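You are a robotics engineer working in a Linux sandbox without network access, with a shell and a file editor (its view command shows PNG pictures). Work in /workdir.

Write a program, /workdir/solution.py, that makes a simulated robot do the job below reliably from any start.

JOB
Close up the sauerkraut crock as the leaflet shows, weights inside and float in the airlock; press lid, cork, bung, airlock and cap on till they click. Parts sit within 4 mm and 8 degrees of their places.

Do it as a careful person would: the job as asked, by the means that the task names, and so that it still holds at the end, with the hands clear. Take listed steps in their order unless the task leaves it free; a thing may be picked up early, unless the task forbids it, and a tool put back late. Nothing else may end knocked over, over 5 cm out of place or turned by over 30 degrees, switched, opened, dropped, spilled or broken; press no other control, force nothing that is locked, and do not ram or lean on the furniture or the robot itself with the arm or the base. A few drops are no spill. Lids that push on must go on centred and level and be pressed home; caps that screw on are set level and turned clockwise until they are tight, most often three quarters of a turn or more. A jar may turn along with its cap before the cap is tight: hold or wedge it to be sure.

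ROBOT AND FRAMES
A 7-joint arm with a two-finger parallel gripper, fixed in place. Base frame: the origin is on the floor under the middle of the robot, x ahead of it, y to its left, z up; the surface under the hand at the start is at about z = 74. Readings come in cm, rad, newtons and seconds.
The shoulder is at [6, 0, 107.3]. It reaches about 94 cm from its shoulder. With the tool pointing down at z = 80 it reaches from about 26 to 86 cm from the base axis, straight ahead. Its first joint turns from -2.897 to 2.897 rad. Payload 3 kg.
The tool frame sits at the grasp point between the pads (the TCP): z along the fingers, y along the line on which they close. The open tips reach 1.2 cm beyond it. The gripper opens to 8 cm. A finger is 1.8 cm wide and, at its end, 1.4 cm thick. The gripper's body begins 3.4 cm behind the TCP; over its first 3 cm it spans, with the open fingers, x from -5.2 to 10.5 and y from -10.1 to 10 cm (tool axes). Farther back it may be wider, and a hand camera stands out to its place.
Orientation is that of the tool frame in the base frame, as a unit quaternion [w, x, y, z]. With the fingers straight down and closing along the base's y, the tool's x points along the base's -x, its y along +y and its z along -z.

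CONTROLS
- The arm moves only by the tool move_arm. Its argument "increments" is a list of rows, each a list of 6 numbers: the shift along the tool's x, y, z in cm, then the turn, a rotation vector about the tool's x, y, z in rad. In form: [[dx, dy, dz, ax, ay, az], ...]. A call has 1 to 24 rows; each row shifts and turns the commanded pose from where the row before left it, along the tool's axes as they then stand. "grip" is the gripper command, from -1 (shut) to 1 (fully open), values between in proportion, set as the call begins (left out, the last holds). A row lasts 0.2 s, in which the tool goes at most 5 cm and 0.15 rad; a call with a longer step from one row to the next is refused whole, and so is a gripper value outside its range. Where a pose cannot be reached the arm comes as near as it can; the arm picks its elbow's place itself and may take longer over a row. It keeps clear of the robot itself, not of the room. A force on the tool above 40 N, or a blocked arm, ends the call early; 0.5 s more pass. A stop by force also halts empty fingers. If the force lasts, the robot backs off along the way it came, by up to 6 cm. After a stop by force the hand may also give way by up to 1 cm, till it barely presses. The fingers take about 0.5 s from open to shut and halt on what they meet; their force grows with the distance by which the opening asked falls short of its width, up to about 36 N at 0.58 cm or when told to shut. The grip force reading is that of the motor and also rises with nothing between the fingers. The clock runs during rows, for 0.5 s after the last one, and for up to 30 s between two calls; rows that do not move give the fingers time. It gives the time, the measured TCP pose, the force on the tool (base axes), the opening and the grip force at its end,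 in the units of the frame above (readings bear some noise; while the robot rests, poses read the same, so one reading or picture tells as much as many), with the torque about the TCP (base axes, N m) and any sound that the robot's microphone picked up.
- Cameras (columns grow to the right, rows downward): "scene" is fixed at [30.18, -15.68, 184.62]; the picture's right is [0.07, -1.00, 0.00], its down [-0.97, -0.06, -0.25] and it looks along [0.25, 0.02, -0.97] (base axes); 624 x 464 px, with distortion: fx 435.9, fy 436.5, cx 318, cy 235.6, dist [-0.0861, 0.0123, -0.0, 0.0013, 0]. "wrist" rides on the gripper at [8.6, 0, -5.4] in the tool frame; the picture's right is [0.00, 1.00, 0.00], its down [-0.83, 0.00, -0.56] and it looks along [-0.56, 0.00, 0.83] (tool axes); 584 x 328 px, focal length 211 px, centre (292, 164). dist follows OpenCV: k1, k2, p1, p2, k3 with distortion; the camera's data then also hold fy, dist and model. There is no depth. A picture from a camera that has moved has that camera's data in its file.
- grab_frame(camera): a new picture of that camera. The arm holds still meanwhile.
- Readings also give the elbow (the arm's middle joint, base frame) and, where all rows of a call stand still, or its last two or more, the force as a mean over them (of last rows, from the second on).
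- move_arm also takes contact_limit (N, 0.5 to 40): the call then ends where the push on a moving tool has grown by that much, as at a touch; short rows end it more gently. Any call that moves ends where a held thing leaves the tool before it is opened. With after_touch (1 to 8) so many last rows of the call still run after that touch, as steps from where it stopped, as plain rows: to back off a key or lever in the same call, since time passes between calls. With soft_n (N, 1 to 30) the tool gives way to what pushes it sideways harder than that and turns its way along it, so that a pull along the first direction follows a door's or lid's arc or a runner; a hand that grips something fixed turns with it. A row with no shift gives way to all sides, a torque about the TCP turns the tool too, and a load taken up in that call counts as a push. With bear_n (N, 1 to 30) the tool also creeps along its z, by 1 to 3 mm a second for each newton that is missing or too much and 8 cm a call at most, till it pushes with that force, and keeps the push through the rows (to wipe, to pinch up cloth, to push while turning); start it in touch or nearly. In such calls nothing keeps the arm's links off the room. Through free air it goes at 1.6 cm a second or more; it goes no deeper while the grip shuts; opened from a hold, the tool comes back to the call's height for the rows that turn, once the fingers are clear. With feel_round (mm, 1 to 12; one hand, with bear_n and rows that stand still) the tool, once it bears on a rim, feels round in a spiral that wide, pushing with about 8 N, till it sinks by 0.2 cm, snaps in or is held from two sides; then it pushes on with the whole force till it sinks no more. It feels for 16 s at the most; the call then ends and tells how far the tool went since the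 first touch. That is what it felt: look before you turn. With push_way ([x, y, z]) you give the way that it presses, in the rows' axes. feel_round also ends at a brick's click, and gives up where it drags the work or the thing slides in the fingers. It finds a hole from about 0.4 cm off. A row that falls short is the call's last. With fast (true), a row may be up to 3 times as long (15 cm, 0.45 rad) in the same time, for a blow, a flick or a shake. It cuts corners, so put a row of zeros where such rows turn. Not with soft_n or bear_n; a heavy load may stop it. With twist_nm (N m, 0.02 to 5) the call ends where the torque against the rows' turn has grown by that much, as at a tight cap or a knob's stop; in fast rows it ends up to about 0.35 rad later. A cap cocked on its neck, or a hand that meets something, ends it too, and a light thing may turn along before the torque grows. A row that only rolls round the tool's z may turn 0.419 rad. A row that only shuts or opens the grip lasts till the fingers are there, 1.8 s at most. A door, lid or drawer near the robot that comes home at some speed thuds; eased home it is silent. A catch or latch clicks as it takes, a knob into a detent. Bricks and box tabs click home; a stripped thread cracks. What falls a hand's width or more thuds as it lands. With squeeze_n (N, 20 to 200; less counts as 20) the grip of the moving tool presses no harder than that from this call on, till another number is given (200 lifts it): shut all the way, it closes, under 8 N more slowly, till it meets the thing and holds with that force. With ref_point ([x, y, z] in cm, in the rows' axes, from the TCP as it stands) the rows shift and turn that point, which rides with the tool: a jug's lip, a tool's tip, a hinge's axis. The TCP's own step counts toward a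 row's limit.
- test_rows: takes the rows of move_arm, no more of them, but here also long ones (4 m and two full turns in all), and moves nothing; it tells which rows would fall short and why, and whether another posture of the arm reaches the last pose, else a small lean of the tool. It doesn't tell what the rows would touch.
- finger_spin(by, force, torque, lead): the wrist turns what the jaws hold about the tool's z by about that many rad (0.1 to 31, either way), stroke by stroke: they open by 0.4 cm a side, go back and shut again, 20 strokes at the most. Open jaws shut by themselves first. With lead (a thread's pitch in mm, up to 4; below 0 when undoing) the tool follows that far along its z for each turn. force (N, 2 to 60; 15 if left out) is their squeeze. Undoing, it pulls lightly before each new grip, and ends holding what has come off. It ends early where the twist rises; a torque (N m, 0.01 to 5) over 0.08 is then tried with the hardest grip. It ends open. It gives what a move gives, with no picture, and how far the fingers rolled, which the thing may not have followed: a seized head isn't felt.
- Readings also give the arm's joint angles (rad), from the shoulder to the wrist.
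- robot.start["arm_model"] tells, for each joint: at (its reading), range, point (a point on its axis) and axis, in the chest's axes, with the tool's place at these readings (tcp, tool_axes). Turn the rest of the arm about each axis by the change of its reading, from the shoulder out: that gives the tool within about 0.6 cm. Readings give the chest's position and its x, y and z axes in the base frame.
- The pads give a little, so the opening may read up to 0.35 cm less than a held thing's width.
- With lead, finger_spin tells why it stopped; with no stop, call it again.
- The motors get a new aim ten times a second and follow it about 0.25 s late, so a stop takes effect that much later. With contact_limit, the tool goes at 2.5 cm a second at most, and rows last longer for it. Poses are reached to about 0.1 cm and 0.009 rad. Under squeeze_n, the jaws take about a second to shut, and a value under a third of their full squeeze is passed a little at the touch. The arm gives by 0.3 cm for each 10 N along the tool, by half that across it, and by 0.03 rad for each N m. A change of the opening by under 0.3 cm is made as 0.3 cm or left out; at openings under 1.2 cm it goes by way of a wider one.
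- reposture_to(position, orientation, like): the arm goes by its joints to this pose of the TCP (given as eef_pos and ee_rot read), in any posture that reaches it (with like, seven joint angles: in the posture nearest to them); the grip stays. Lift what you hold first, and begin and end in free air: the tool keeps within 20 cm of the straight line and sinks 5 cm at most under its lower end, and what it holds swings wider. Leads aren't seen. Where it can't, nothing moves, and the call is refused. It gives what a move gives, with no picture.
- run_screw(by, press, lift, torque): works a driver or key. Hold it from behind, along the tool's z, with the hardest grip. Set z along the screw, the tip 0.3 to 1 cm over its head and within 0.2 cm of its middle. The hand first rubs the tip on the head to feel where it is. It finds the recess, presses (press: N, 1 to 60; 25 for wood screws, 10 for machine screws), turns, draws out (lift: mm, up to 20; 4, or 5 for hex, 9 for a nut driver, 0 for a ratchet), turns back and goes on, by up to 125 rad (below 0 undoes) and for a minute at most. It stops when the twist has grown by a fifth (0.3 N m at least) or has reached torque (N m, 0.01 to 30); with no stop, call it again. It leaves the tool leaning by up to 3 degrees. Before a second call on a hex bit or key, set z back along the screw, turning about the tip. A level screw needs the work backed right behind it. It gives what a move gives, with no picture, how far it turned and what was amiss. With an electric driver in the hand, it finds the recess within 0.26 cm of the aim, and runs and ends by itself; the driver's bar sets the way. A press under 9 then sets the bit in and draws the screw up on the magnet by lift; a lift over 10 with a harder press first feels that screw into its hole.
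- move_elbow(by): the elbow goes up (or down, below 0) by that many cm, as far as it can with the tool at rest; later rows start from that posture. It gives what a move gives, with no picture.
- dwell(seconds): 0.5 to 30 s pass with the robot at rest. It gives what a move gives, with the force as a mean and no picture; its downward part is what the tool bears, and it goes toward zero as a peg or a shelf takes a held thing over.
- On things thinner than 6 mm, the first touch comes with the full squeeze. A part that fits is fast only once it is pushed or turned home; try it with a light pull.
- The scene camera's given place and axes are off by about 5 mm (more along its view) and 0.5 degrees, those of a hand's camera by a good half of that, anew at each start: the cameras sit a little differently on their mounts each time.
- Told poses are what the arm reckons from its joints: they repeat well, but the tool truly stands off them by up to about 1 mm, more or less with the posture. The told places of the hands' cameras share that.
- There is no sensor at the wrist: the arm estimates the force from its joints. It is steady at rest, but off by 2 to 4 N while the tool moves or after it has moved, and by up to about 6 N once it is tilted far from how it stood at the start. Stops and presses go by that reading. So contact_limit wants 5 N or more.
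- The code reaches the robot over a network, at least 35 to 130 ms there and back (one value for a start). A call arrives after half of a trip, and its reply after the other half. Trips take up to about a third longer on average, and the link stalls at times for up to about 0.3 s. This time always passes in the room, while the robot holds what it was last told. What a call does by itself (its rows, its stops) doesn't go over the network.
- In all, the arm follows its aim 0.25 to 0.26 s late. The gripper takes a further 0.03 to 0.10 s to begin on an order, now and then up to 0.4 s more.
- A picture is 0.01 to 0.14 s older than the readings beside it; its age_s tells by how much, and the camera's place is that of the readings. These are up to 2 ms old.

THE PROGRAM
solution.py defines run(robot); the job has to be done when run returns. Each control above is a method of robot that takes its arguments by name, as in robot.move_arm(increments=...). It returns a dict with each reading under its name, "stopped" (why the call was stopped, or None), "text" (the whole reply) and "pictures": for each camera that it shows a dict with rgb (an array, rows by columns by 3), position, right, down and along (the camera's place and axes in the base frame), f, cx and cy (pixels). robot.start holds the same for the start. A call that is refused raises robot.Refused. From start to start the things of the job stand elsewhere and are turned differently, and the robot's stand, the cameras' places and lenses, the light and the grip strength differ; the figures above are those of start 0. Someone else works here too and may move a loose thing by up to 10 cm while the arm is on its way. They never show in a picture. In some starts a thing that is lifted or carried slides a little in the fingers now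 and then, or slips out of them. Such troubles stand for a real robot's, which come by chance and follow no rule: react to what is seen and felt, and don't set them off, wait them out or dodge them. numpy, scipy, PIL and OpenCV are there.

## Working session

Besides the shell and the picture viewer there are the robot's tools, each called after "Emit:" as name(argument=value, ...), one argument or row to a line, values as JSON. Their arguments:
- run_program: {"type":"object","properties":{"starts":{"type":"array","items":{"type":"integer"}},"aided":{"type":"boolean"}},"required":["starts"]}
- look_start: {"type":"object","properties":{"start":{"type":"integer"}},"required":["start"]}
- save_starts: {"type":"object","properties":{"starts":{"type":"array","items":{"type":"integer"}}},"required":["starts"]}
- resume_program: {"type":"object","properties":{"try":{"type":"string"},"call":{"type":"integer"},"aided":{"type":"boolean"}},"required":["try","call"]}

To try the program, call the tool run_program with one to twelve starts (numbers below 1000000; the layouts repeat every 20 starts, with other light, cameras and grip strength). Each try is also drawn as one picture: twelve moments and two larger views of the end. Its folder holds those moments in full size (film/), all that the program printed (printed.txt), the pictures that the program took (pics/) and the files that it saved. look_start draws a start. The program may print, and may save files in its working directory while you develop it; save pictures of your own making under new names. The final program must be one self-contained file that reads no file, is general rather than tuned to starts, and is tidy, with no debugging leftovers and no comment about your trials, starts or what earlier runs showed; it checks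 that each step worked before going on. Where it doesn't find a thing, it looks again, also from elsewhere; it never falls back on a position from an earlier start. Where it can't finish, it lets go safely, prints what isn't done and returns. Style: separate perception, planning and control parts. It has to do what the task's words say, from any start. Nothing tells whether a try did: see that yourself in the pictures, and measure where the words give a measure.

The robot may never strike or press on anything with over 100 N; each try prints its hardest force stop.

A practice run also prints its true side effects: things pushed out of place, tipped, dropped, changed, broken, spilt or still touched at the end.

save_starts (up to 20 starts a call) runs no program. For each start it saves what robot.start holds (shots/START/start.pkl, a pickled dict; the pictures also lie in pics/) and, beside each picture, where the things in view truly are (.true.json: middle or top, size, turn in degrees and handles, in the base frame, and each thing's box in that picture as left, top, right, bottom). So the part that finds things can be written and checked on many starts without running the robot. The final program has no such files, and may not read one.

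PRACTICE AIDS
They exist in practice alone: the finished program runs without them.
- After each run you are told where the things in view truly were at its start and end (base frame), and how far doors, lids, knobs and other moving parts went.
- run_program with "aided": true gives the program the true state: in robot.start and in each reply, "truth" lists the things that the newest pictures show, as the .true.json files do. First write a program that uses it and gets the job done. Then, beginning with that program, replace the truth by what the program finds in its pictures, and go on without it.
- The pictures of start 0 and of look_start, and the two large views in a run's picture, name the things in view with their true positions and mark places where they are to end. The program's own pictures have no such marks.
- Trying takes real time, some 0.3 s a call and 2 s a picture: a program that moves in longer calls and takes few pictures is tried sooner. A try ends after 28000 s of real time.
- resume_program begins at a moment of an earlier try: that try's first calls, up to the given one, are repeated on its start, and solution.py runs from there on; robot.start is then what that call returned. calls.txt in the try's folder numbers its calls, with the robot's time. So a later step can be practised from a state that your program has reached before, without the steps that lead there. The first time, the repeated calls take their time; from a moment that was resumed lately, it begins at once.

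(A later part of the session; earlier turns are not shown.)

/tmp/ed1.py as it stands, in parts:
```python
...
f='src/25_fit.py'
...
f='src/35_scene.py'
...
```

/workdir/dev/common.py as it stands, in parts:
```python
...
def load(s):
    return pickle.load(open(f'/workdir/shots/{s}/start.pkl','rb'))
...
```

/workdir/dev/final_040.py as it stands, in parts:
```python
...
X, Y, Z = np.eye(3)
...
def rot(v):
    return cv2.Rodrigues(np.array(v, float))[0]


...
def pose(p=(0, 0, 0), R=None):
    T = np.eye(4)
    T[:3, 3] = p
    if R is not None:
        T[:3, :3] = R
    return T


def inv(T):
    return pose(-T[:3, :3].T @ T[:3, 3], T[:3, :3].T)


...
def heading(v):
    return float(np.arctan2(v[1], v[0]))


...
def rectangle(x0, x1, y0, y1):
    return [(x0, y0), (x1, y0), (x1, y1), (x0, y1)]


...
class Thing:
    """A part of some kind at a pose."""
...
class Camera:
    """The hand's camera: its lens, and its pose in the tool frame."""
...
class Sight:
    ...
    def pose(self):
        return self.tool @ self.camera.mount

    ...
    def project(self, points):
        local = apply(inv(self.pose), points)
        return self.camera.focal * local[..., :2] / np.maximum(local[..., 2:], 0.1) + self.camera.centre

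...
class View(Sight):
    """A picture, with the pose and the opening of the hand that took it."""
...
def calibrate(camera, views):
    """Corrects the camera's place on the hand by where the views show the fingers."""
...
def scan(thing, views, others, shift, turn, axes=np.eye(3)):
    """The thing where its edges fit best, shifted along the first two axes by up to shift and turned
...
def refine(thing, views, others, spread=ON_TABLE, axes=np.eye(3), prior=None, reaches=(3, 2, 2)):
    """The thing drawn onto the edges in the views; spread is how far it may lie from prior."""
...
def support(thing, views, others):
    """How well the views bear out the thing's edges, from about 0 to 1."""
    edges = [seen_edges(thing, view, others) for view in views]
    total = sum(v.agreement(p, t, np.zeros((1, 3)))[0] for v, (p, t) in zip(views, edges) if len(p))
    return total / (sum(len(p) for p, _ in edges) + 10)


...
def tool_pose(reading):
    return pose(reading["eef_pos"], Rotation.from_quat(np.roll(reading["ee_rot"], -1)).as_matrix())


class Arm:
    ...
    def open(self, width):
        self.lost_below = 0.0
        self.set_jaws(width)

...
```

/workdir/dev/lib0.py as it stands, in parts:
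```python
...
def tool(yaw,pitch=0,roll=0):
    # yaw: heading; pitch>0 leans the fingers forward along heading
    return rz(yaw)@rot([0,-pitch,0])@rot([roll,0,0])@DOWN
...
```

```bash
cd /workdir && cat dev/hidden.py && cat dev/meas.py && cat src/15_parts.py
```

```text
"""Crops of the program's own inspection pictures: after the second weight, and after the float."""
import sys,glob,json,os
import numpy as np, cv2
def dark(f,c,crock):
    R=np.array([c['right'],c['down'],c['along']]); a=np.arange(24)/24*2*np.pi
    l=(np.c_[crock[0]+4*np.cos(a),crock[1]+4*np.sin(a),a*0+82.5]-c['position'])@R.T
    u=(c['f']*l[:,:2]/l[:,2:]+[c['cx'],c['cy']]).astype(int); im=cv2.imread(f[:-5]+'.png')
    return np.percentile(im[u[:,1].clip(0,327),u[:,0].clip(0,583),1],75)<80
def crops(path,crock):
    out={}
    for f in sorted(glob.glob(path+'/pics/*_wrist.json')):
        c=json.load(open(f)); p=np.array(c['position']); R=np.array([c['right'],c['down'],c['along']])
        ray=np.array([0,-0.15,1.]); ray/=np.linalg.norm(ray)
        for d in (18,22,26):
            t=p+d*(R.T@ray); off=np.hypot(*(t[:2]-crock))
            if abs(t[2]-82.5)<0.8 and 2.2<off<4.2 and dark(f,c,crock): out.setdefault('w',[]).append((f,c,np.r_[crock,82.5],8.5))
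            if abs(t[2]-94.1)<1.3 and off<1.3: out.setdefault('f',[]).append((f,c,np.r_[crock,96],3.2))
    res=[]
    for k in 'wf':
        if k not in out: res.append(np.zeros((210,210,3),np.uint8)); continue
        f,c,P,r=out[k][-1]; R=np.array([c['right'],c['down'],c['along']]); l=R@(P-c['position'])
        u=c['f']*l[:2]/l[2]+[c['cx'],c['cy']]; h=c['f']*r/l[2]
        im=cv2.imread(f[:-5]+'.png'); s=105/h
        im=cv2.warpAffine(im,np.array([[s,0,105-s*u[0]],[0,s,105-s*u[1]]]),(210,210),flags=cv2.INTER_CUBIC)
        cv2.putText(im,path.split('start')[-1]+' #'+os.path.basename(f)[:3],(3,14),0,0.5,(0,255,255),1); res.append(im)
    return np.hstack(res)
run=sys.argv[1]; items=[a.split(':') for a in sys.argv[2:]]
tiles=[crops(f'/workdir/runs/{run}_start{s}',np.array([float(x),float(y)])) for s,x,y in items]
while len(tiles)%3: tiles.append(tiles[0]*0)
cv2.imwrite('/workdir/view/t.png',np.vstack([np.hstack(tiles[i:i+3]) for i in range(0,len(tiles),3)]))
"""Offsets of the weights from their places, measured in an unaided try's own pictures."""
import sys,glob,json,os,pickle,importlib.util
import numpy as np, cv2
sp=importlib.util.spec_from_file_location('S','/workdir/dev/final_040.py'); S=importlib.util.module_from_spec(sp); sp.loader.exec_module(S)
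CR={0:(44.9,-11.8),1:(46.3,53.5),2:(56.5,-5.4),3:(64.9,-4.7),4:(53.4,1.2),5:(56.2,-3.6),6:(55.4,39.2),7:(70.4,10.7),8:(71.2,-8.3),9:(59.9,-6.8),10:(58.9,30.4),11:(67.5,-2.7),12:(58.2,7.2),13:(65.3,-2.4),14:(84.5,10.5),15:(58.7,37.5),16:(64.8,-10.2),17:(59.8,-1.3),18:(64.7,-5.0),19:(67.5,-12.9)}
def pic(f):
    c=json.load(open(f)); c['rgb']=cv2.imread(f[:-5]+'.png')[...,::-1]; return c
def campose(c): return S.pose(c['position'],S.Rotation.from_matrix(np.array([c[a] for a in('right','down','along')]).T).as_matrix())
def dark(c,crock):
    R=np.array([c['right'],c['down'],c['along']]); a=np.arange(24)/24*2*np.pi
    l=(np.c_[crock[0]+4*np.cos(a),crock[1]+4*np.sin(a),a*0+82.5]-c['position'])@R.T
    u=(c['f']*l[:,:2]/l[:,2:]+[c['cx'],c['cy']]).astype(int)
    return np.percentile(c['rgb'][u[:,1].clip(0,327),u[:,0].clip(0,583),1],75)<80
T=[]
for path in sorted(glob.glob(f'/workdir/runs/{sys.argv[1]}*')):
    s=int(path.split('start')[-1]); crock=np.array(CR[s%20]); st=pickle.load(open(f'/workdir/shots/{s%20}/start.pkl','rb'))
    F=sorted(glob.glob(path+'/pics/*_wrist.json')); c0=pic(F[0]); cam=S.Camera(c0,S.tool_pose(st)); cam.mount=S.Camera(st['pictures']['wrist'],S.tool_pose(st)).mount; told=cam.mount.copy()
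    mk=lambda c,w:S.View(cam,campose(c)@S.inv(told),w,c['rgb'])
    last=None
    for f in F[10:]:
        c=json.load(open(f)); R=np.array([c['right'],c['down'],c['along']]); ray=S.unit([0,-.15,1])
        for d in(18,22,26):
            t=c['position']+d*(R.T@ray)
            if abs(t[2]-82.5)<1.2 and 2<np.hypot(*(t[:2]-crock))<4.4 and dark(pic(f),crock): last=(f,t)
    if not last: print(s,'no picture'); continue
    v=mk(pic(last[0]),2.1); ck=S.refine(S.scan(S.Thing('crock',S.pose((*crock,74))),[v],[],1.5,0),[v],[],np.array([2,2,1,0,0,0]),reaches=(5,4,3,2,2)); C=ck.pose[:3,3]
    pl=S.Thing('plate',S.pose(C+6.4*S.Z)); W=[]
    at=lambda a:S.Thing('weight',S.pose(C+6.9*S.Z,S.rot(a*S.Z)))
    a=max(np.arange(0,np.pi,.03),key=lambda a:sum(S.support(S.scan(at(a+k*np.pi),[v],[ck,pl],.3,0),[v],[ck,pl]) for k in(0,1)))
    for k in(0,1):
        w=S.Thing('weight',S.pose(C+6.9*S.Z,S.rot((a+k*np.pi)*S.Z)))
        w=S.refine(S.scan(w,[v],[ck,pl],.5,.06),[v],[ck,pl],np.array([.3,.3,.02,0,0,.1]),reaches=(3,2,2,2)); W.append(w)
    y=[S.heading(w.pose[:3,0]) for w in W]; dy=S.wrap(y[1]-y[0]-np.pi); yaw=y[0]+dy/2
    off=[w.middle-S.Thing('weight',S.pose(C+6.9*S.Z,S.rot((yaw+k*np.pi)*S.Z))).middle for k,w in enumerate(W)]
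    print(s,'pic',os.path.basename(last[0])[:3],'crock err %.1f mm'%(10*np.hypot(*(C[:2]-crock))),'weights off mm',[round(float(10*np.hypot(*o[:2])),1) for o in off],'turn apart %.1f deg'%np.degrees(dy))

    u=v.project(C+8.5*S.Z); h=7.5/v.pixel_size(C+8.5*S.Z); k=200/h
    im=cv2.warpAffine((255*(cv2.imread(last[0][:-5]+'.png')/255)**.6).astype(np.uint8),np.array([[k,0,200-k*u[0]],[0,k,200-k*u[1]]]),(400,400),flags=cv2.INTER_CUBIC)
    for t,col in ((ck,(255,255,0)),(W[0],(0,255,0)),(W[1],(0,255,255))):
        for p in v.project(S.seen_edges(t,v,[] if t is ck else [ck,pl])[0]): cv2.circle(im,tuple(int(round(x)) for x in (p-u)*k+200),1,col,-1)
    cv2.putText(im,str(s),(3,14),0,.5,(0,0,255),1); T.append(im)
T=T[:6]
while len(T)%3: T.append(T[0]*0)
cv2.imwrite('/workdir/view/t.png',np.vstack([np.hstack(T[i:i+3]) for i in range(0,len(T),3)]))
CORK_HOLE = (4.9, 0.0)

SHAPES = {
    "crock": Shape(Lathe([(0, 0), (7.2, 0), (7.35, 12), (6.4, 12), (6.4, 6.5), (0, 6.5)],
                         rims=[(7.2, 0), (7.35, 12), (6.4, 12), (6.4, 6.5)], sides=[((7.2, 0), (7.35, 12))])),
    "plate": Shape(Lathe([(0, 0), (6.1, 0), (6.1, 0.6), (0.9, 0.6), (0.9, 4.2), (0, 4.2)],
                         rims=[(6.1, 0), (6.1, 0.6), (0.9, 4.2)], sides=[((0.9, 0.6), (0.9, 4.2))])),
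    "weight": Shape(Prism(half_disc(6.0, 1.2, 0.25), 0, 1.6, corners=(0, 39, 40, 49)),
                    Prism(rectangle(-0.6, 0.6, 1.7, 4.9), 1.6, 3.2, corners=range(4), foot=False)),
    "lid": Shape(Lathe([(0, 0), (6.3, 0), (6.3, 0.8), (7.6, 0.8), (7.6, 1.6), (0, 1.6)],
                       rims=[(7.6, 0.8), (7.6, 1.6)]),
                 collar(2.2, 1.22, 1.6, 3.6, 1.6), collar(1.4, 0.89, 1.6, 2.8, 1.6, CORK_HOLE)),
    "cork": Shape(Lathe([(0, 0), (0.72, 0), (0.86, 0.25), (1.0, 2.68), (0, 2.68)],
                        rims=[(0.72, 0), (1.0, 2.68)], sides=[((0.86, 0.25), (1.03, 2.55))], is_chamfered=True)),
    "bung": Shape(plug(1.1, 1.3, 2.9, bore=0.5)),
    "airlock": Shape(Lathe([(0, 0), (0.45, 0), (0.45, 2.8), (1.8, 3.05), (1.8, 8), (1.55, 8), (1.55, 4), (0, 4)],
                           rims=[(0.45, 0), (1.8, 3.05), (1.8, 8)],
                           sides=[((0.45, 0), (0.45, 2.8)), ((1.8, 3.05), (1.8, 8))])),
    "float": Shape(plug(1.1, 1.1, 3.0)),
    "cap": Shape(plug(2.15, 2.15, 1.3)),
    "stand": Shape(Prism(rectangle(-3.5, 3.5, -3.5, 3.5), 0, 2.6, corners=range(4))),
    "camera": Shape(Lathe([(0, -8), (8, -8), (8, 8), (0, 8)], rims=[]), step=2.0),
    "leaflet": Shape(Prism([(-9.65, 0), (9.65, 0), (5.45, 26.5)], -21, 21, corners=(0, 2)), step=1.0),
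}

# The cups that are open at the foot: their inner and outer radius, and the least shade inside the open end.
MOUTHS = {"cap": (1.87, 2.15, 0.1), "float": (0.78, 1.1, 0.33)}

# Each part's colour against the table's: brightness, red over green, green over blue (logarithms).
TINTS = {"crock": (0.2, -0.33, -0.08), "plate": (0.67, -0.33, -0.29), "weight": (-0.45, 0.1, -0.05),
         "lid": (0.5, -0.19, -0.08), "cork": (0.2, -0.05, 0.01), "bung": (-0.4, 0.67, -0.04),
         "airlock": (0.35, -0.38, -0.3), "float": (0.72, -0.33, -0.29), "cap": (-0.15, 0.97, -0.24),
         "stand": (-0.45, 0.03, -0.12)}


def lying(kind, slope, height):
    """A round part on its side, its top toward x and its middle at that height over the origin."""
    R = rot((np.pi / 2 - slope) * Y)
    return pose(height * Z - R @ SHAPES[kind].middle, R)


def standing(kind):
    return pose(-SHAPES[kind].middle * [1, 1, 0])


def on_head(kind):
    return pose(SHAPES[kind].height * Z, rot(np.pi * Y))


# The ways in which each kind can rest on a table at height 0, the usual one first.
LYING = {"cork": lying("cork", 5 * DEG, 0.93), "bung": lying("bung", 4 * DEG, 1.2), "float": lying("float", 0, 1.1),
         "airlock": lying("airlock", 0, 1.8), "cap": lying("cap", 0, 2.15)}
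RESTS = {kind: [standing(kind)] for kind in SHAPES}
RESTS["leaflet"] = [pose(R=rot(np.pi / 2 * X))]
RESTS.update({kind: [LYING[kind], standing(kind), on_head(kind)] for kind in ("cork", "airlock")})
RESTS.update({kind: [standing(kind), LYING[kind], on_head(kind)] for kind in ("bung", "float", "cap")})
ROUND = {"crock", "plate", "cork", "bung", "airlock", "float", "cap"}


class Thing:
    """A part of some kind at a pose."""

    def __init__(self, kind, at, shape=None):
        self.kind, self.shape, self.pose = kind, shape or SHAPES[kind], at
        self.middle = apply(at, self.shape.middle)

    def moved(self, motion):
        return Thing(self.kind, motion @ self.pose, self.shape)

    def turned(self, angle, axis=Z):
        return self.moved(displacement(np.r_[0, 0, 0, angle * axis], np.eye(3), self.middle))

    def end_for_end(self):
        return self.turned(np.pi, Z if self.lies else X)

    @property
    def points(self):
        return apply(self.pose, self.shape.points)

    def samples(self, count):
        return apply(self.pose, self.shape.points[::max(1, len(self.shape.points) // count)])

    @property
    def lies(self):
        return abs(self.pose[2, 2]) < 0.5

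    @property
    def is_upturned(self):
        return self.pose[2, 2] <= -0.5

    @property
    def has_heading(self):
        return self.kind not in ROUND or self.lies

    def at_rest(self, height):
        """The thing as it would most nearly rest on a surface at that height."""
        rest = min(RESTS[self.kind], key=lambda each: abs(each[2, 2] - self.pose[2, 2]))
        way = 2 if abs(rest[2, 2]) < 0.5 else 0
        turn = rot((heading(self.pose[:3, way]) - heading(rest[:3, way])) * Z)
        return Thing(self.kind, pose((*self.middle[:2], height), turn) @ rest)

    def hides(self, points, eye):
        back = inv(self.pose)
        return self.shape.hides(apply(back, points), apply(back, eye))

    def edges(self, eye, step):
        points, tangents = self.shape.edges(apply(inv(self.pose), eye), step)
        return apply(self.pose, points), tangents @ self.pose[:3, :3].T


class Assembly:
    """Things that act as one shape. Only the firm ones lend it their edges."""

    def __init__(self, firm, loose):
        self.firm, self.members = firm, firm + loose
        self.points = np.vstack([member.points for member in self.members])
        self.middle, self.height = firm[-1].middle * Z, self.points[:, 2].max()
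        self.reach = max(member.shape.reach for member in firm)

    def hides(self, points, eye):
        return np.any([member.hides(points, eye) for member in self.members], axis=0)

    def edges(self, eye, step):
        points, tangents = joined(member.edges(eye, step) for member in self.firm)
        seen = ~self.hides(points, eye)
        return points[seen], tangents[seen]


# The leaflet's steps in their order, with each part's place in the crock's frame.
SEATS = {"plate": pose(6.4 * Z), "first weight": pose(6.9 * Z), "second weight": pose(6.9 * Z, rot(np.pi * Z)),
         "lid": pose(11.2 * Z), "cork": pose((*CORK_HOLE, 13.05)), "bung": pose(13.35 * Z),
         "airlock": pose(14.5 * Z), "float": pose(18.6 * Z), "cap": pose(21.65 * Z)}
# The height of the rim that each kind has to pass; the float falls the rest of its way from the airlock's.
RIMS = {"plate": 12.0, "weight": 12.0, "lid": 12.0, "cork": 14.0, "bung": 14.8, "airlock": 16.25, "float": 22.5,
        "cap": 22.5}
FALLS = {"float": 2.1}
CLICKS = {"lid", "cork", "bung", "airlock", "cap"}
SMALL = {"cork", "bung", "airlock", "float", "cap"}
SETS_HEADING = {"first weight", "lid"}


def kind_of(name):
    return name.split()[-1]


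def entry_depth(name):
    """How far a part's foot goes down past its rim before it is let go."""
    return RIMS[kind_of(name)] - SEATS[name][2, 3] - FALLS.get(name, 0.0)


def crock_with(names, at):
    """The crock at that pose with the named parts fitted."""
    parts = {name: Thing(kind_of(name), SEATS[name]) for name in names}
    crock = Thing("crock", np.eye(4))
    if "lid" in parts:
        return Thing("closed crock", at, Assembly([parts[name] for name in names if name in CLICKS], [crock]))
    if list(parts)[-1] == "first weight":
        return Thing("half-weighted crock", at, Assembly([parts["first weight"], crock], [parts["plate"]]))
    return Thing("crock", at, Assembly([crock], list(parts.values())))
```

```bash
cd /workdir && python dev/hidden.py 043 236:64.8:-10.2 237:59.8:-1.3 238:64.7:-5.0 239:67.5:-12.9 240:44.9:-11.8 241:46.3:53.5 242:56.5:-5.4 243:64.9:-4.7 244:53.4:1.2 245:56.2:-3.6 246:55.4:39.2 247:70.4:10.7 && cp view/t.png view/hid043.png
```

```text
(no output)
```

View /workdir/view/hid043.png

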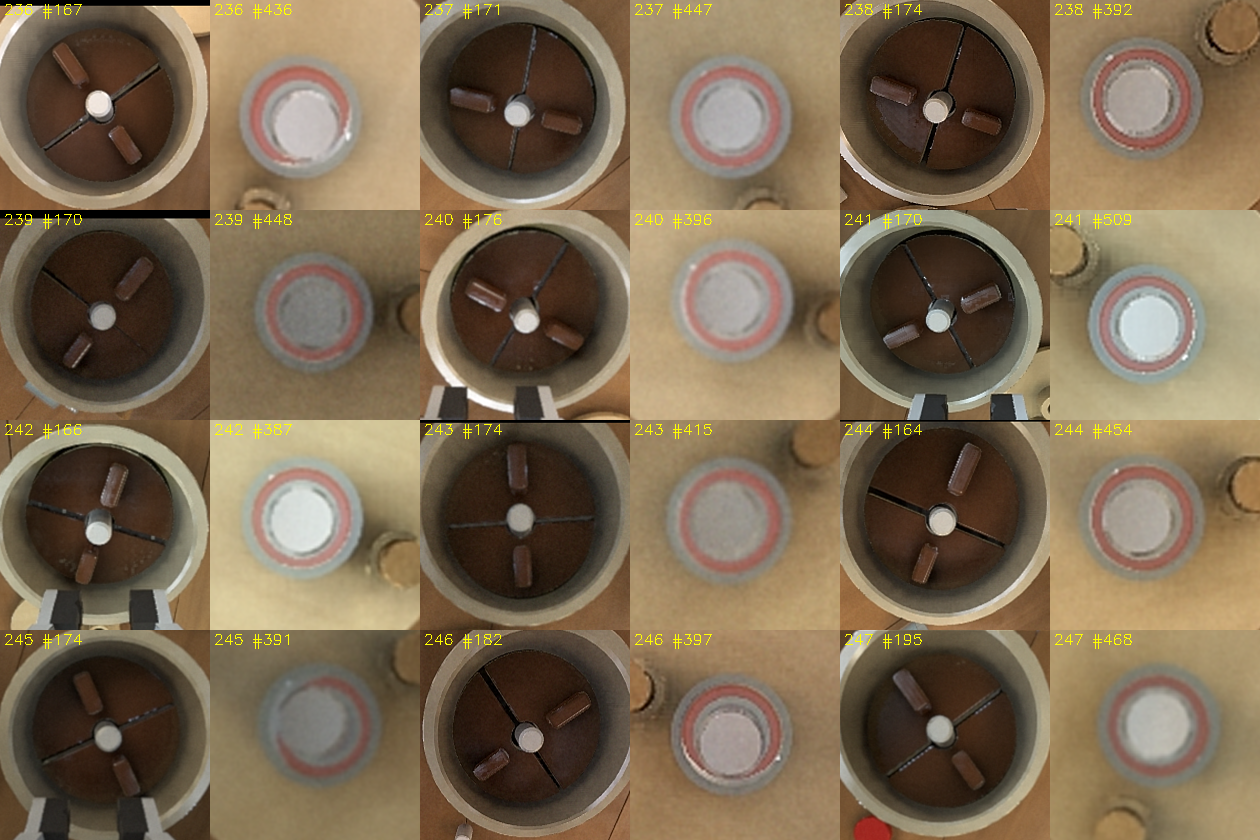

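```bash
cd /workdir/dev && python meas.py 043 && cp ../view/t.png ../view/meas043.png
```

```text
236 pic 167 crock err 4.8 mm weights off mm [0.1, 0.1] turn apart -0.3 deg
237 pic 171 crock err 3.9 mm weights off mm [1.4, 0.3] turn apart -0.4 deg
238 pic 174 crock err 3.4 mm weights off mm [0.4, 0.6] turn apart -1.2 deg
239 pic 170 crock err 1.4 mm weights off mm [3.6, 3.8] turn apart 2.1 deg
240 pic 176 crock err 2.2 mm weights off mm [0.5, 0.7] turn apart -0.2 deg
241 pic 170 crock err 3.2 mm weights off mm [0.7, 0.3] turn apart 0.6 deg
242 pic 166 crock err 4.0 mm weights off mm [0.5, 1.0] turn apart 0.0 deg
243 pic 174 crock err 3.0 mm weights off mm [0.4, 1.1] turn apart 2.5 deg
244 pic 164 crock err 5.4 mm weights off mm [0.7, 1.0] turn apart -0.4 deg
245 pic 174 crock err 1.2 mm weights off mm [0.5, 0.6] turn apart -0.2 deg
246 pic 182 crock err 2.5 mm weights off mm [0.6, 1.6] turn apart -1.0 deg
247 pic 195 crock err 1.1 mm weights off mm [2.2, 0.8] turn apart -0.7 deg
```

View /workdir/view/meas043.png

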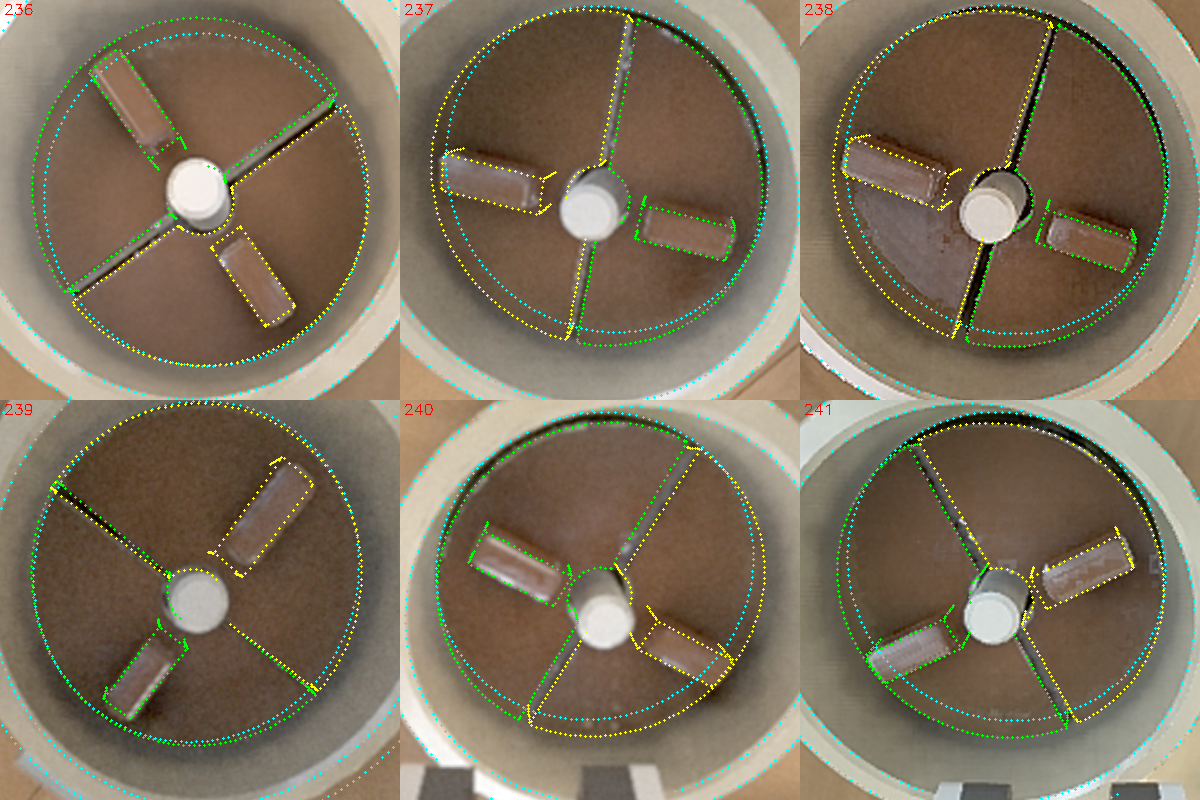

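```bash
cd /workdir && ls runs/043_start239 runs/043_start239/film && ls runs/043_start239/pics | head -60 | tr '\n' ' ' && grep -n "" runs/043_start241/calls.txt | sed -n '205,330p' | cut -c1-200
```

```text
runs/043_start239:
calls.txt
film
film.png
pics
printed.txt
solution.py

runs/043_start239/film:
00_0s.png
01_24s.png
02_64s.png
03_99s.png
04_126s.png
05_161s.png
06_201s.png
07_254s.png
08_323s.png
09_472s.png
10_590s.png
11_701s.png
000_scene.json 000_scene.png 000_wrist.json 000_wrist.png 005_wrist.json 005_wrist.png 008_wrist.json 008_wrist.png 012_wrist.json 012_wrist.png 015_wrist.json 015_wrist.png 019_wrist.json 019_wrist.png 022_wrist.json 022_wrist.png 026_wrist.json 026_wrist.png 029_wrist.json 029_wrist.png 033_wrist.json 033_wrist.png 037_wrist.json 037_wrist.png 043_wrist.json 043_wrist.png 053_wrist.json 053_wrist.png 060_wrist.json 060_wrist.png 064_wrist.json 064_wrist.png 082_wrist.json 082_wrist.png 085_wrist.json 085_wrist.png 091_wrist.json 091_wrist.png 101_wrist.json 101_wrist.png 109_wrist.json 109_wrist.png 112_wrist.json 112_wrist.png 127_wrist.json 127_wrist.png 131_wrist.json 131_wrist.png 136_wrist.json 136_wrist.png 146_wrist.json 146_wrist.png 151_wrist.json 151_wrist.png 154_wrist.json 154_wrist.png 170_wrist.json 170_wrist.png 174_wrist.json 174_wrist.png 205:205 353.1 s grab_frame
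206:206 356.1 s move_arm
207:207 357.8 s move_arm
208:208 359.3 s move_arm
209:209 360.8 s move_arm
210:210 362.4 s move_arm
211:211 365.1 s move_arm
212:212 366.3 s dwell
213:213 366.4 s grab_frame
214:214 368.3 s reposture_to
215:215 369.9 s reposture_to
216:216 370.9 s move_arm
217:217 372.1 s dwell
218:218 372.2 s grab_frame
219:219 373.5 s move_arm
220:220 374.6 s dwell
221:221 374.8 s grab_frame
222:222 375.9 s move_arm
223:223 377.3 s move_arm
224:224 380.7 s move_arm
225:225 383.7 s move_arm
226:226 385.6 s move_arm
227:227 386.5 s move_arm
228:228 387.4 s move_arm
229:229 389.6 s reposture_to
230:230 390.7 s dwell
231:231 390.8 s grab_frame
232:232 394.0 s reposture_to
233:233 395.2 s dwell
234:234 395.3 s grab_frame
235:235 396.7 s move_arm
236:236 398.7 s reposture_to
237:237 400.7 s reposture_to
238:238 402.7 s reposture_to
239:239 404.7 s reposture_to
240:240 406.7 s reposture_to
241:241 409.2 s move_arm
242:242 410.3 s dwell
243:243 410.5 s grab_frame
244:244 413.4 s move_arm
245:245 415.2 s move_arm
246:246 417.4 s move_arm
247:247 418.2 s move_arm
248:248 419.6 s move_arm
249:249 421.3 s move_arm
250:250 422.7 s move_arm
251:251 423.9 s dwell
252:252 424.0 s grab_frame
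253:253 426.0 s reposture_to
254:254 427.7 s reposture_to
255:255 429.4 s reposture_to
256:256 431.0 s reposture_to
257:257 432.2 s reposture_to
258:258 433.4 s reposture_to
259:259 434.7 s move_arm
260:260 435.9 s dwell
261:261 436.0 s grab_frame
262:262 437.2 s move_arm
263:263 438.3 s dwell
264:264 438.5 s grab_frame
265:265 440.0 s move_arm
266:266 441.2 s move_arm
267:267 443.9 s move_arm
268:268 444.9 s move_arm
269:269 445.8 s move_arm
270:270 448.3 s move_arm
271:271 449.3 s move_arm
272:272 450.4 s move_arm
273:273 452.5 s move_arm
274:274 453.3 s move_arm
275:275 454.6 s move_arm
276:276 456.9 s move_arm
277:277 458.0 s move_arm
278:278 459.1 s move_arm
279:279 460.1 s move_arm
280:280 462.1 s reposture_to
281:281 463.2 s dwell
282:282 463.4 s grab_frame
283:283 464.4 s move_arm
284:284 466.1 s reposture_to
285:285 467.9 s reposture_to
286:286 469.6 s move_arm
287:287 473.4 s move_arm
288:288 474.9 s move_arm
289:289 476.8 s move_arm
290:290 478.6 s move_arm
291:291 480.2 s reposture_to
292:292 481.9 s reposture_to
293:293 483.1 s dwell
294:294 483.2 s grab_frame
295:295 484.9 s move_arm
296:296 486.6 s reposture_to
297:297 488.2 s reposture_to
298:298 490.6 s move_arm
299:299 491.8 s dwell
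300:300 491.9 s grab_frame
301:301 494.9 s move_arm
302:302 496.5 s move_arm
303:303 498.5 s move_arm
304:304 499.5 s move_arm
305:305 500.9 s move_arm
306:306 502.6 s move_arm
307:307 503.6 s move_arm
308:308 504.8 s dwell
309:309 504.9 s grab_frame
310:310 506.9 s reposture_to
311:311 508.5 s reposture_to
312:312 510.0 s reposture_to
313:313 511.1 s reposture_to
314:314 512.4 s reposture_to
315:315 513.7 s move_arm
316:316 514.9 s dwell
317:317 515.0 s grab_frame
318:318 516.3 s move_arm
319:319 517.5 s dwell
320:320 517.6 s grab_frame
321:321 519.2 s move_arm
322:322 520.4 s move_arm
323:323 524.4 s move_arm
324:324 525.5 s move_arm
325:325 527.3 s move_arm
326:326 528.1 s move_arm
327:327 529.8 s reposture_to
328:328 531.2 s reposture_to
329:329 532.4 s dwell
330:330 532.5 s grab_frame
```

```bash
cd /workdir && cat dev/m230.py && cat dev/pics.py && cat runs/043_start239/printed.txt && sed -n '100,180p' runs/043_start239/calls.txt | tr '\n' ';'
```

```text
import sys,glob,json,os,pickle,importlib.util
import numpy as np, cv2
np.set_printoptions(precision=2,suppress=True)
sp=importlib.util.spec_from_file_location('S','/workdir/dev/final_040.py'); S=importlib.util.module_from_spec(sp); sp.loader.exec_module(S)
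path='/workdir/runs/040_start230'; C=np.array([58.9,30.4,74]); st=pickle.load(open('/workdir/shots/10/start.pkl','rb'))
def pic(f):
    c=json.load(open(f)); c['rgb']=cv2.imread(f[:-5]+'.png')[...,::-1]; return c
def campose(c): return S.pose(c['position'],S.Rotation.from_matrix(np.array([c[a] for a in('right','down','along')]).T).as_matrix())
F=sorted(glob.glob(path+'/pics/*_wrist.json')); c0=pic(F[0]); cam=S.Camera(c0,S.tool_pose(st)); told=cam.mount=S.Camera(st['pictures']['wrist'],S.tool_pose(st)).mount
mk=lambda c,w:S.View(cam,campose(c)@S.inv(told),w,c['rgb'])
S.calibrate(cam,[mk(c0,8.0)]+[mk(pic(f),1.5) for f in F[1:10]]); print('eye change',cam.mount[:3,3]-told[:3,3])
ck=S.Thing('crock',S.pose(C)); pl=S.Thing('plate',S.pose(C+6.4*S.Z)); T=[]
a=np.radians(75); R=S.rot(a*S.Z)
for n,w,held in ((147,1.17,1),(150,1.17,1),(164,2.1,0),(167,2.1,0),(170,2.1,0),(177,3.2,0),(190,1.17,1),(193,1.17,1),(207,2.1,0)):
    v=mk(pic(f'{path}/pics/{n}_wrist.json'),w); o=f'{n} tcp {R.T@(v.tool[:3,3]-C)}'
    if held:
        z=v.tool[2,3]-74-2.95
        th=S.Thing('weight',S.pose(C+z*S.Z,R)); th=S.refine(S.scan(th,[v],[],.6,.05),[v],[],np.array([.3,.3,.3,.01,.01,.03]),reaches=(4,3,2,2)); others=[th]
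        o+=f' load {R.T@(th.pose[:3,3]-C)}'; show=[th]
    else:
        others=[]; show=[]
        for k in(1,0):
            th=S.Thing('weight',S.pose(C+6.9*S.Z,S.rot((a+k*np.pi)*S.Z))); th=S.refine(S.scan(th,[v],[ck,pl],.5,.06),[v],[ck,pl],np.array([.3,.3,.02,0,0,.1])); show.append(th)
            o+=f' w{2-k} {(R.T@(th.pose[:3,3]-C))[:2]} yaw {np.degrees(S.heading(th.pose[:3,0])):.0f}'
    c=S.refine(ck,[v],others,np.array([1,1,.05,0,0,0])); print(o,'crock',R.T@(c.pose[:3,3]-C))
    im=cv2.resize((255*(cv2.imread(f'{path}/pics/{n}_wrist.png')/255)**.6).astype(np.uint8),None,fx=2,fy=2,interpolation=cv2.INTER_CUBIC)
    if n in(150,193):
      for t in show+[c]:
        for p in v.project(S.seen_edges(t,v,others if t is c else [])[0]): cv2.circle(im,tuple(int(round(x)) for x in p*2+.5),1,(0,255,0),-1)
      T.append(im[:,274:894])
cv2.imwrite('/workdir/view/t.png',np.hstack(T))
import sys,glob,os,cv2,numpy as np
run,lo,hi=sys.argv[1],int(sys.argv[2]),int(sys.argv[3]); T=[]
for f in sorted(glob.glob(f'/workdir/runs/{run}/pics/*_wrist.png')):
    n=int(os.path.basename(f)[:3])
    if lo<=n<=hi:
        im=cv2.imread(f)[40:328,142:442]; im=cv2.resize(im,(210,202),interpolation=cv2.INTER_AREA); cv2.putText(im,str(n),(3,14),0,.5,(0,255,255),1); T.append(im)
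while len(T)%6: T.append(T[0]*0)
cv2.imwrite('/workdir/view/t.png',np.vstack([np.hstack(T[i:i+6]) for i in range(0,len(T),6)])); print(len(T))
The airlock: it has moved.
The crock is closed.
100 153.5 s move_arm;101 154.5 s move_arm;102 156.3 s move_arm;103 157.3 s move_arm;104 158.3 s reposture_to;105 159.4 s dwell;106 159.5 s grab_frame;107 161.4 s reposture_to;108 162.4 s dwell;109 162.5 s grab_frame;110 163.7 s move_arm;111 165.7 s reposture_to;112 167.5 s move_arm;113 168.6 s dwell;114 168.6 s grab_frame;115 171.5 s move_arm;116 173.1 s move_arm;117 174.1 s move_arm;118 175.4 s move_arm;119 177.0 s move_arm;120 179.6 s move_arm;121 180.7 s dwell;122 180.7 s grab_frame;123 182.8 s reposture_to;124 184.6 s reposture_to;125 185.6 s move_arm;126 186.6 s dwell;127 186.7 s grab_frame;128 188.0 s move_arm;129 189.0 s dwell;130 189.1 s grab_frame;131 190.6 s move_arm;132 195.6 s move_arm;133 199.6 s move_arm;134 200.8 s move_arm;135 201.8 s move_arm;136 204.1 s move_arm;137 205.6 s move_arm;138 206.5 s move_arm;139 208.3 s move_arm;140 209.3 s move_arm;141 210.7 s reposture_to;142 211.7 s dwell;143 211.8 s grab_frame;144 228.4 s reposture_to;145 229.5 s dwell;146 229.6 s grab_frame;147 231.9 s move_arm;148 233.1 s reposture_to;149 235.1 s move_arm;150 236.2 s dwell;151 236.2 s grab_frame;152 239.1 s move_arm;153 240.7 s move_arm;154 242.2 s move_arm;155 243.6 s move_arm;156 245.2 s move_arm;157 246.8 s move_arm;158 247.9 s dwell;159 248.0 s grab_frame;160 250.7 s reposture_to;161 252.2 s reposture_to;162 253.6 s reposture_to;163 254.7 s dwell;164 254.7 s grab_frame;165 256.6 s reposture_to;166 257.6 s move_arm;167 258.7 s dwell;168 258.7 s grab_frame;169 259.8 s move_arm;170 260.9 s dwell;171 261.0 s grab_frame;172 261.9 s move_arm;173 263.1 s move_arm;174 267.2 s move_arm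;175 269.7 s move_arm;176 271.5 s move_arm;177 272.3 s move_arm;178 273.1 s move_arm;179 274.3 s reposture_to;180 275.4 s dwell;
```

```bash
cd /workdir && python dev/pics.py 043_start239 105 176 && cp view/t.png view/p239.png
```

```text
12
```

```bash
cd /workdir && cat > /tmp/z.py <<'E'
import cv2,numpy as np,glob,os
T=[]
for n in (127,131,151,154,170,174):
    im=cv2.imread(f'/workdir/runs/043_start239/pics/{n}_wrist.png')
    im=(255*(im/255)**.6).astype(np.uint8)[20:328,138:446]
    im=cv2.resize(im,(480,480),interpolation=cv2.INTER_CUBIC); cv2.putText(im,str(n),(3,14),0,.5,(0,255,255),1); T.append(im)
cv2.imwrite('/workdir/view/z239.png',np.vstack([np.hstack(T[:3]),np.hstack(T[3:])]))
E
python /tmp/z.py; ls runs/043_start239/pics/*_wrist.png | sed 's/.*\///' | tr '\n' ' '
```

```text
000_wrist.png 005_wrist.png 008_wrist.png 012_wrist.png 015_wrist.png 019_wrist.png 022_wrist.png 026_wrist.png 029_wrist.png 033_wrist.png 037_wrist.png 043_wrist.png 053_wrist.png 060_wrist.png 064_wrist.png 082_wrist.png 085_wrist.png 091_wrist.png 101_wrist.png 109_wrist.png 112_wrist.png 127_wrist.png 131_wrist.png 136_wrist.png 146_wrist.png 151_wrist.png 154_wrist.png 170_wrist.png 174_wrist.png 179_wrist.png 188_wrist.png 194_wrist.png 198_wrist.png 201_wrist.png 212_wrist.png 216_wrist.png 223_wrist.png 233_wrist.png 241_wrist.png 244_wrist.png 255_wrist.png 266_wrist.png 271_wrist.png 276_wrist.png 286_wrist.png 293_wrist.png 296_wrist.png 307_wrist.png 311_wrist.png 319_wrist.png 326_wrist.png 333_wrist.png 336_wrist.png 341_wrist.png 348_wrist.png 368_wrist.png 375_wrist.png 385_wrist.png 395_wrist.png 398_wrist.png 410_wrist.png 413_wrist.png 418_wrist.png 428_wrist.png 436_wrist.png 439_wrist.png 448_wrist.png 451_wrist.png 458_wrist.png 467_wrist.png 474_wrist.png 477_wrist.png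 488_wrist.png 
```

View /workdir/view/z239.png

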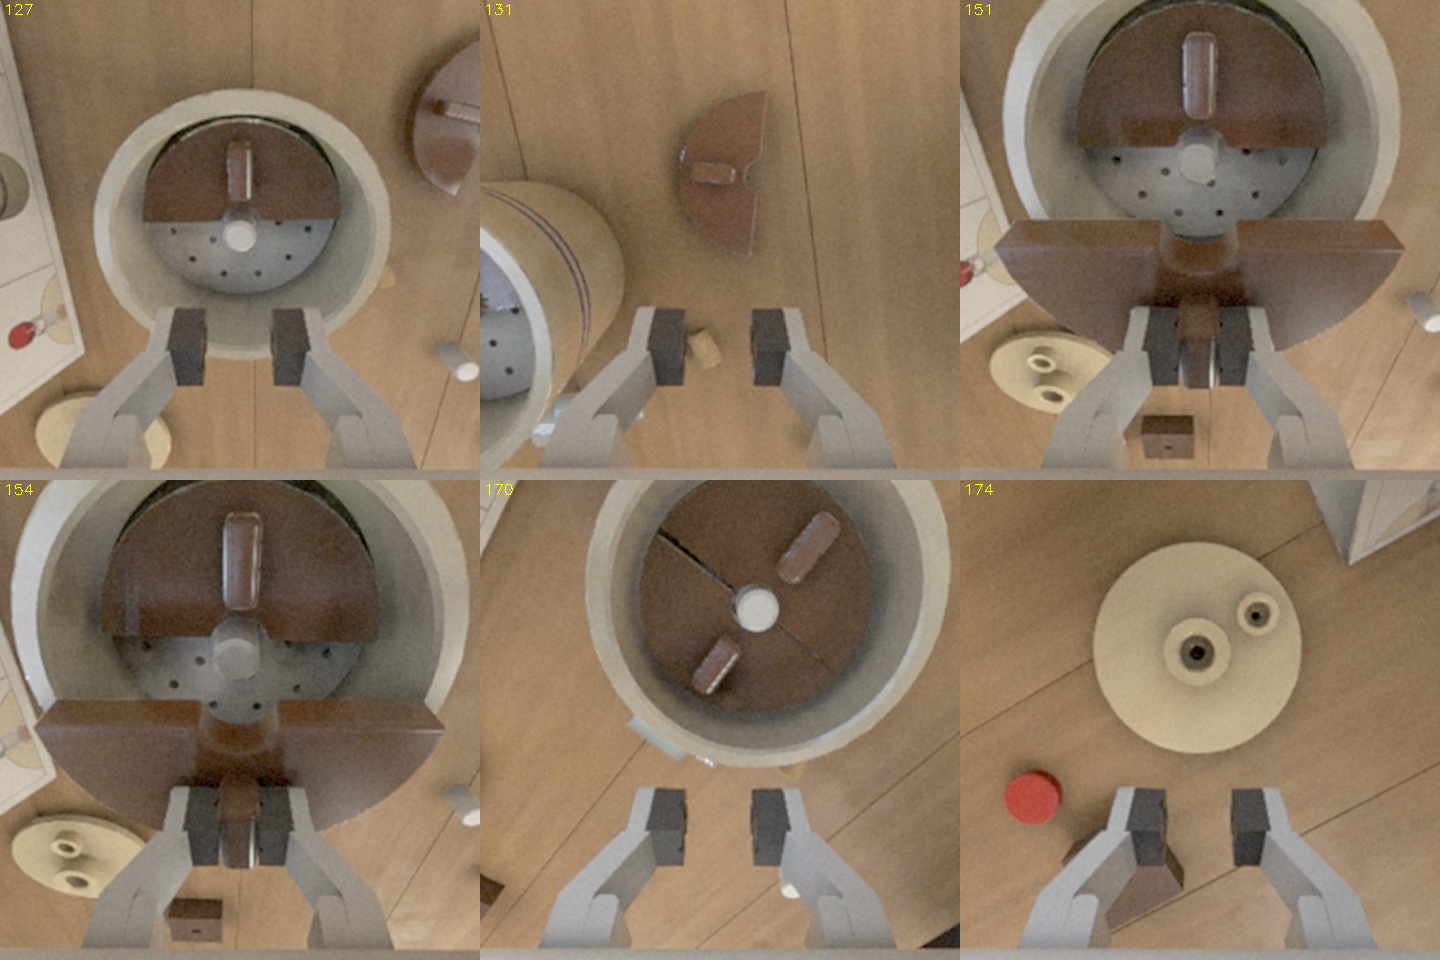

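```bash
cd /workdir && cat > dev/m239.py <<'E'
import sys,glob,json,os,pickle,importlib.util
import numpy as np, cv2
np.set_printoptions(precision=2,suppress=True)
sp=importlib.util.spec_from_file_location('S','/workdir/dev/final_040.py'); S=importlib.util.module_from_spec(sp); sp.loader.exec_module(S)
path='/workdir/runs/043_start239'; C=np.array([67.5,-12.9,74]); st=pickle.load(open('/workdir/shots/19/start.pkl','rb'))
def pic(f):
    c=json.load(open(f)); c['rgb']=cv2.imread(f[:-5]+'.png')[...,::-1]; return c
def campose(c): return S.pose(c['position'],S.Rotation.from_matrix(np.array([c[a] for a in('right','down','along')]).T).as_matrix())
F=sorted(glob.glob(path+'/pics/*_wrist.json')); c0=pic(F[0]); cam=S.Camera(c0,S.tool_pose(st)); told=cam.mount=S.Camera(st['pictures']['wrist'],S.tool_pose(st)).mount
mk=lambda c,w:S.View(cam,campose(c)@S.inv(told),w,c['rgb'])
S.calibrate(cam,[mk(c0,8.0)]+[mk(pic(f),1.5) for f in F[1:11]]); print('eye change',cam.mount[:3,3]-told[:3,3])
ck=S.Thing('crock',S.pose(C)); T=[]
v=mk(pic(f'{path}/pics/127_wrist.json'),2.1)
pl=S.Thing('plate',S.pose(C+6.4*S.Z))
a=max(np.arange(0,2*np.pi,.03),key=lambda a:S.support(S.Thing('weight',S.pose(C+6.9*S.Z,S.rot(a*S.Z))),[v],[ck,pl])); print('yaw',np.degrees(a)); R=S.rot(a*S.Z)
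for n,w,ks in ((127,2.1,(0,)),(151,1.17,(0,)),(154,1.17,(0,)),(170,2.1,(0,1))):
    v=mk(pic(f'{path}/pics/{n}_wrist.json'),w); held=[]
    if w<2:
        z=v.tool[2,3]-74-2.95
        th=S.Thing('weight',S.pose(C+z*S.Z,R@S.rot(np.pi*S.Z))); th=S.refine(S.scan(th,[v],[],.6,.05),[v],[],np.array([.3,.3,.3,.01,.01,.03]),reaches=(4,3,2,2)); held=[th]
    c=S.refine(ck,[v],held,np.array([1,1,.05,0,0,0])); Cc=c.pose[:3,3].copy(); Cc[2]=74
    p=S.refine(S.Thing('plate',S.pose(Cc+6.4*S.Z)),[v],held+[c]+[S.Thing('weight',S.pose(Cc+6.9*S.Z,R@S.rot(k*np.pi*S.Z))) for k in ks],np.array([.3,.3,.02,0,0,0]))
    o=f'{n} crock {R.T@(c.pose[:3,3]-C)} plate {(R.T@(p.pose[:3,3]-Cc))[:2]}'
    if held: o+=f' load {R.T@(held[0].pose[:3,3]-Cc)}'
    show=[c,p]
    for k in ks:
        th=S.Thing('weight',S.pose(Cc+6.9*S.Z,S.rot((a+k*np.pi)*S.Z))); th=S.refine(th,[v],held+[c,p],np.array([.3,.3,.02,0,0,.1]),reaches=(3,2,2,2)); show.append(th)
        o+=f' w{k+1} {(R.T@(th.pose[:3,3]-Cc))[:2]} yaw {np.degrees(S.heading(th.pose[:3,0])):.1f}'
    print(o)
    # the picture laid flat at the height of the weights' tops and of their handles
    for z in ((8.5,) if n==127 else (8.5,10.1) if n==170 else ()):
        g=(np.arange(600)-300)/40; X,Y=np.meshgrid(g,-g); P=np.c_[X.ravel(),Y.ravel(),0*X.ravel()]@R.T+Cc+z*S.Z
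        u=v.project(P).reshape(600,600,2).astype(np.float32)
        im=cv2.remap((255*(cv2.imread(f'{path}/pics/{n}_wrist.png')/255)**.6).astype(np.uint8),u[...,0],u[...,1],cv2.INTER_CUBIC)
        px=lambda x,y:(int(300+40*x),int(300-40*y))
        for s in (1,-1):
            if z>9: cv2.rectangle(im,px(-.6,s*1.7),px(.6,s*4.9),(0,255,0),1)
            else: cv2.line(im,px(-6,s*.25),px(6,s*.25),(0,255,0),1)
        if z<9: cv2.circle(im,(300,300),240,(0,255,0),1)
        cv2.putText(im,f'{n} z={z}',(3,14),0,.5,(0,0,255),1); T.append(im)
cv2.imwrite('/workdir/view/m239.png',np.hstack(T))
E
cd dev && python m239.py
```

```text
eye change [-0.09  0.15 -0.55]
yaw 183.91945223699426
127 crock [ 0.03 -0.28 -0.07] plate [-0.14  0.08] w1 [-0.01 -0.09] yaw -179.0
151 crock [-0.11 -0.23  0.09] plate [ 0.   -0.05] load [ 0.1  -0.15 14.4 ] w1 [-0.03 -0.04] yaw -176.6
154 crock [-0.08 -0.18  0.06] plate [ 0. -0.] load [ 0.15 -0.18 12.7 ] w1 [ 0.05 -0.04] yaw -175.9
170 crock [ 0.1  -0.19 -0.07] plate [-0.15 -0.05] w1 [-0.06 -0.17] yaw -178.5 w2 [-0.06  0.09] yaw 1.6
```

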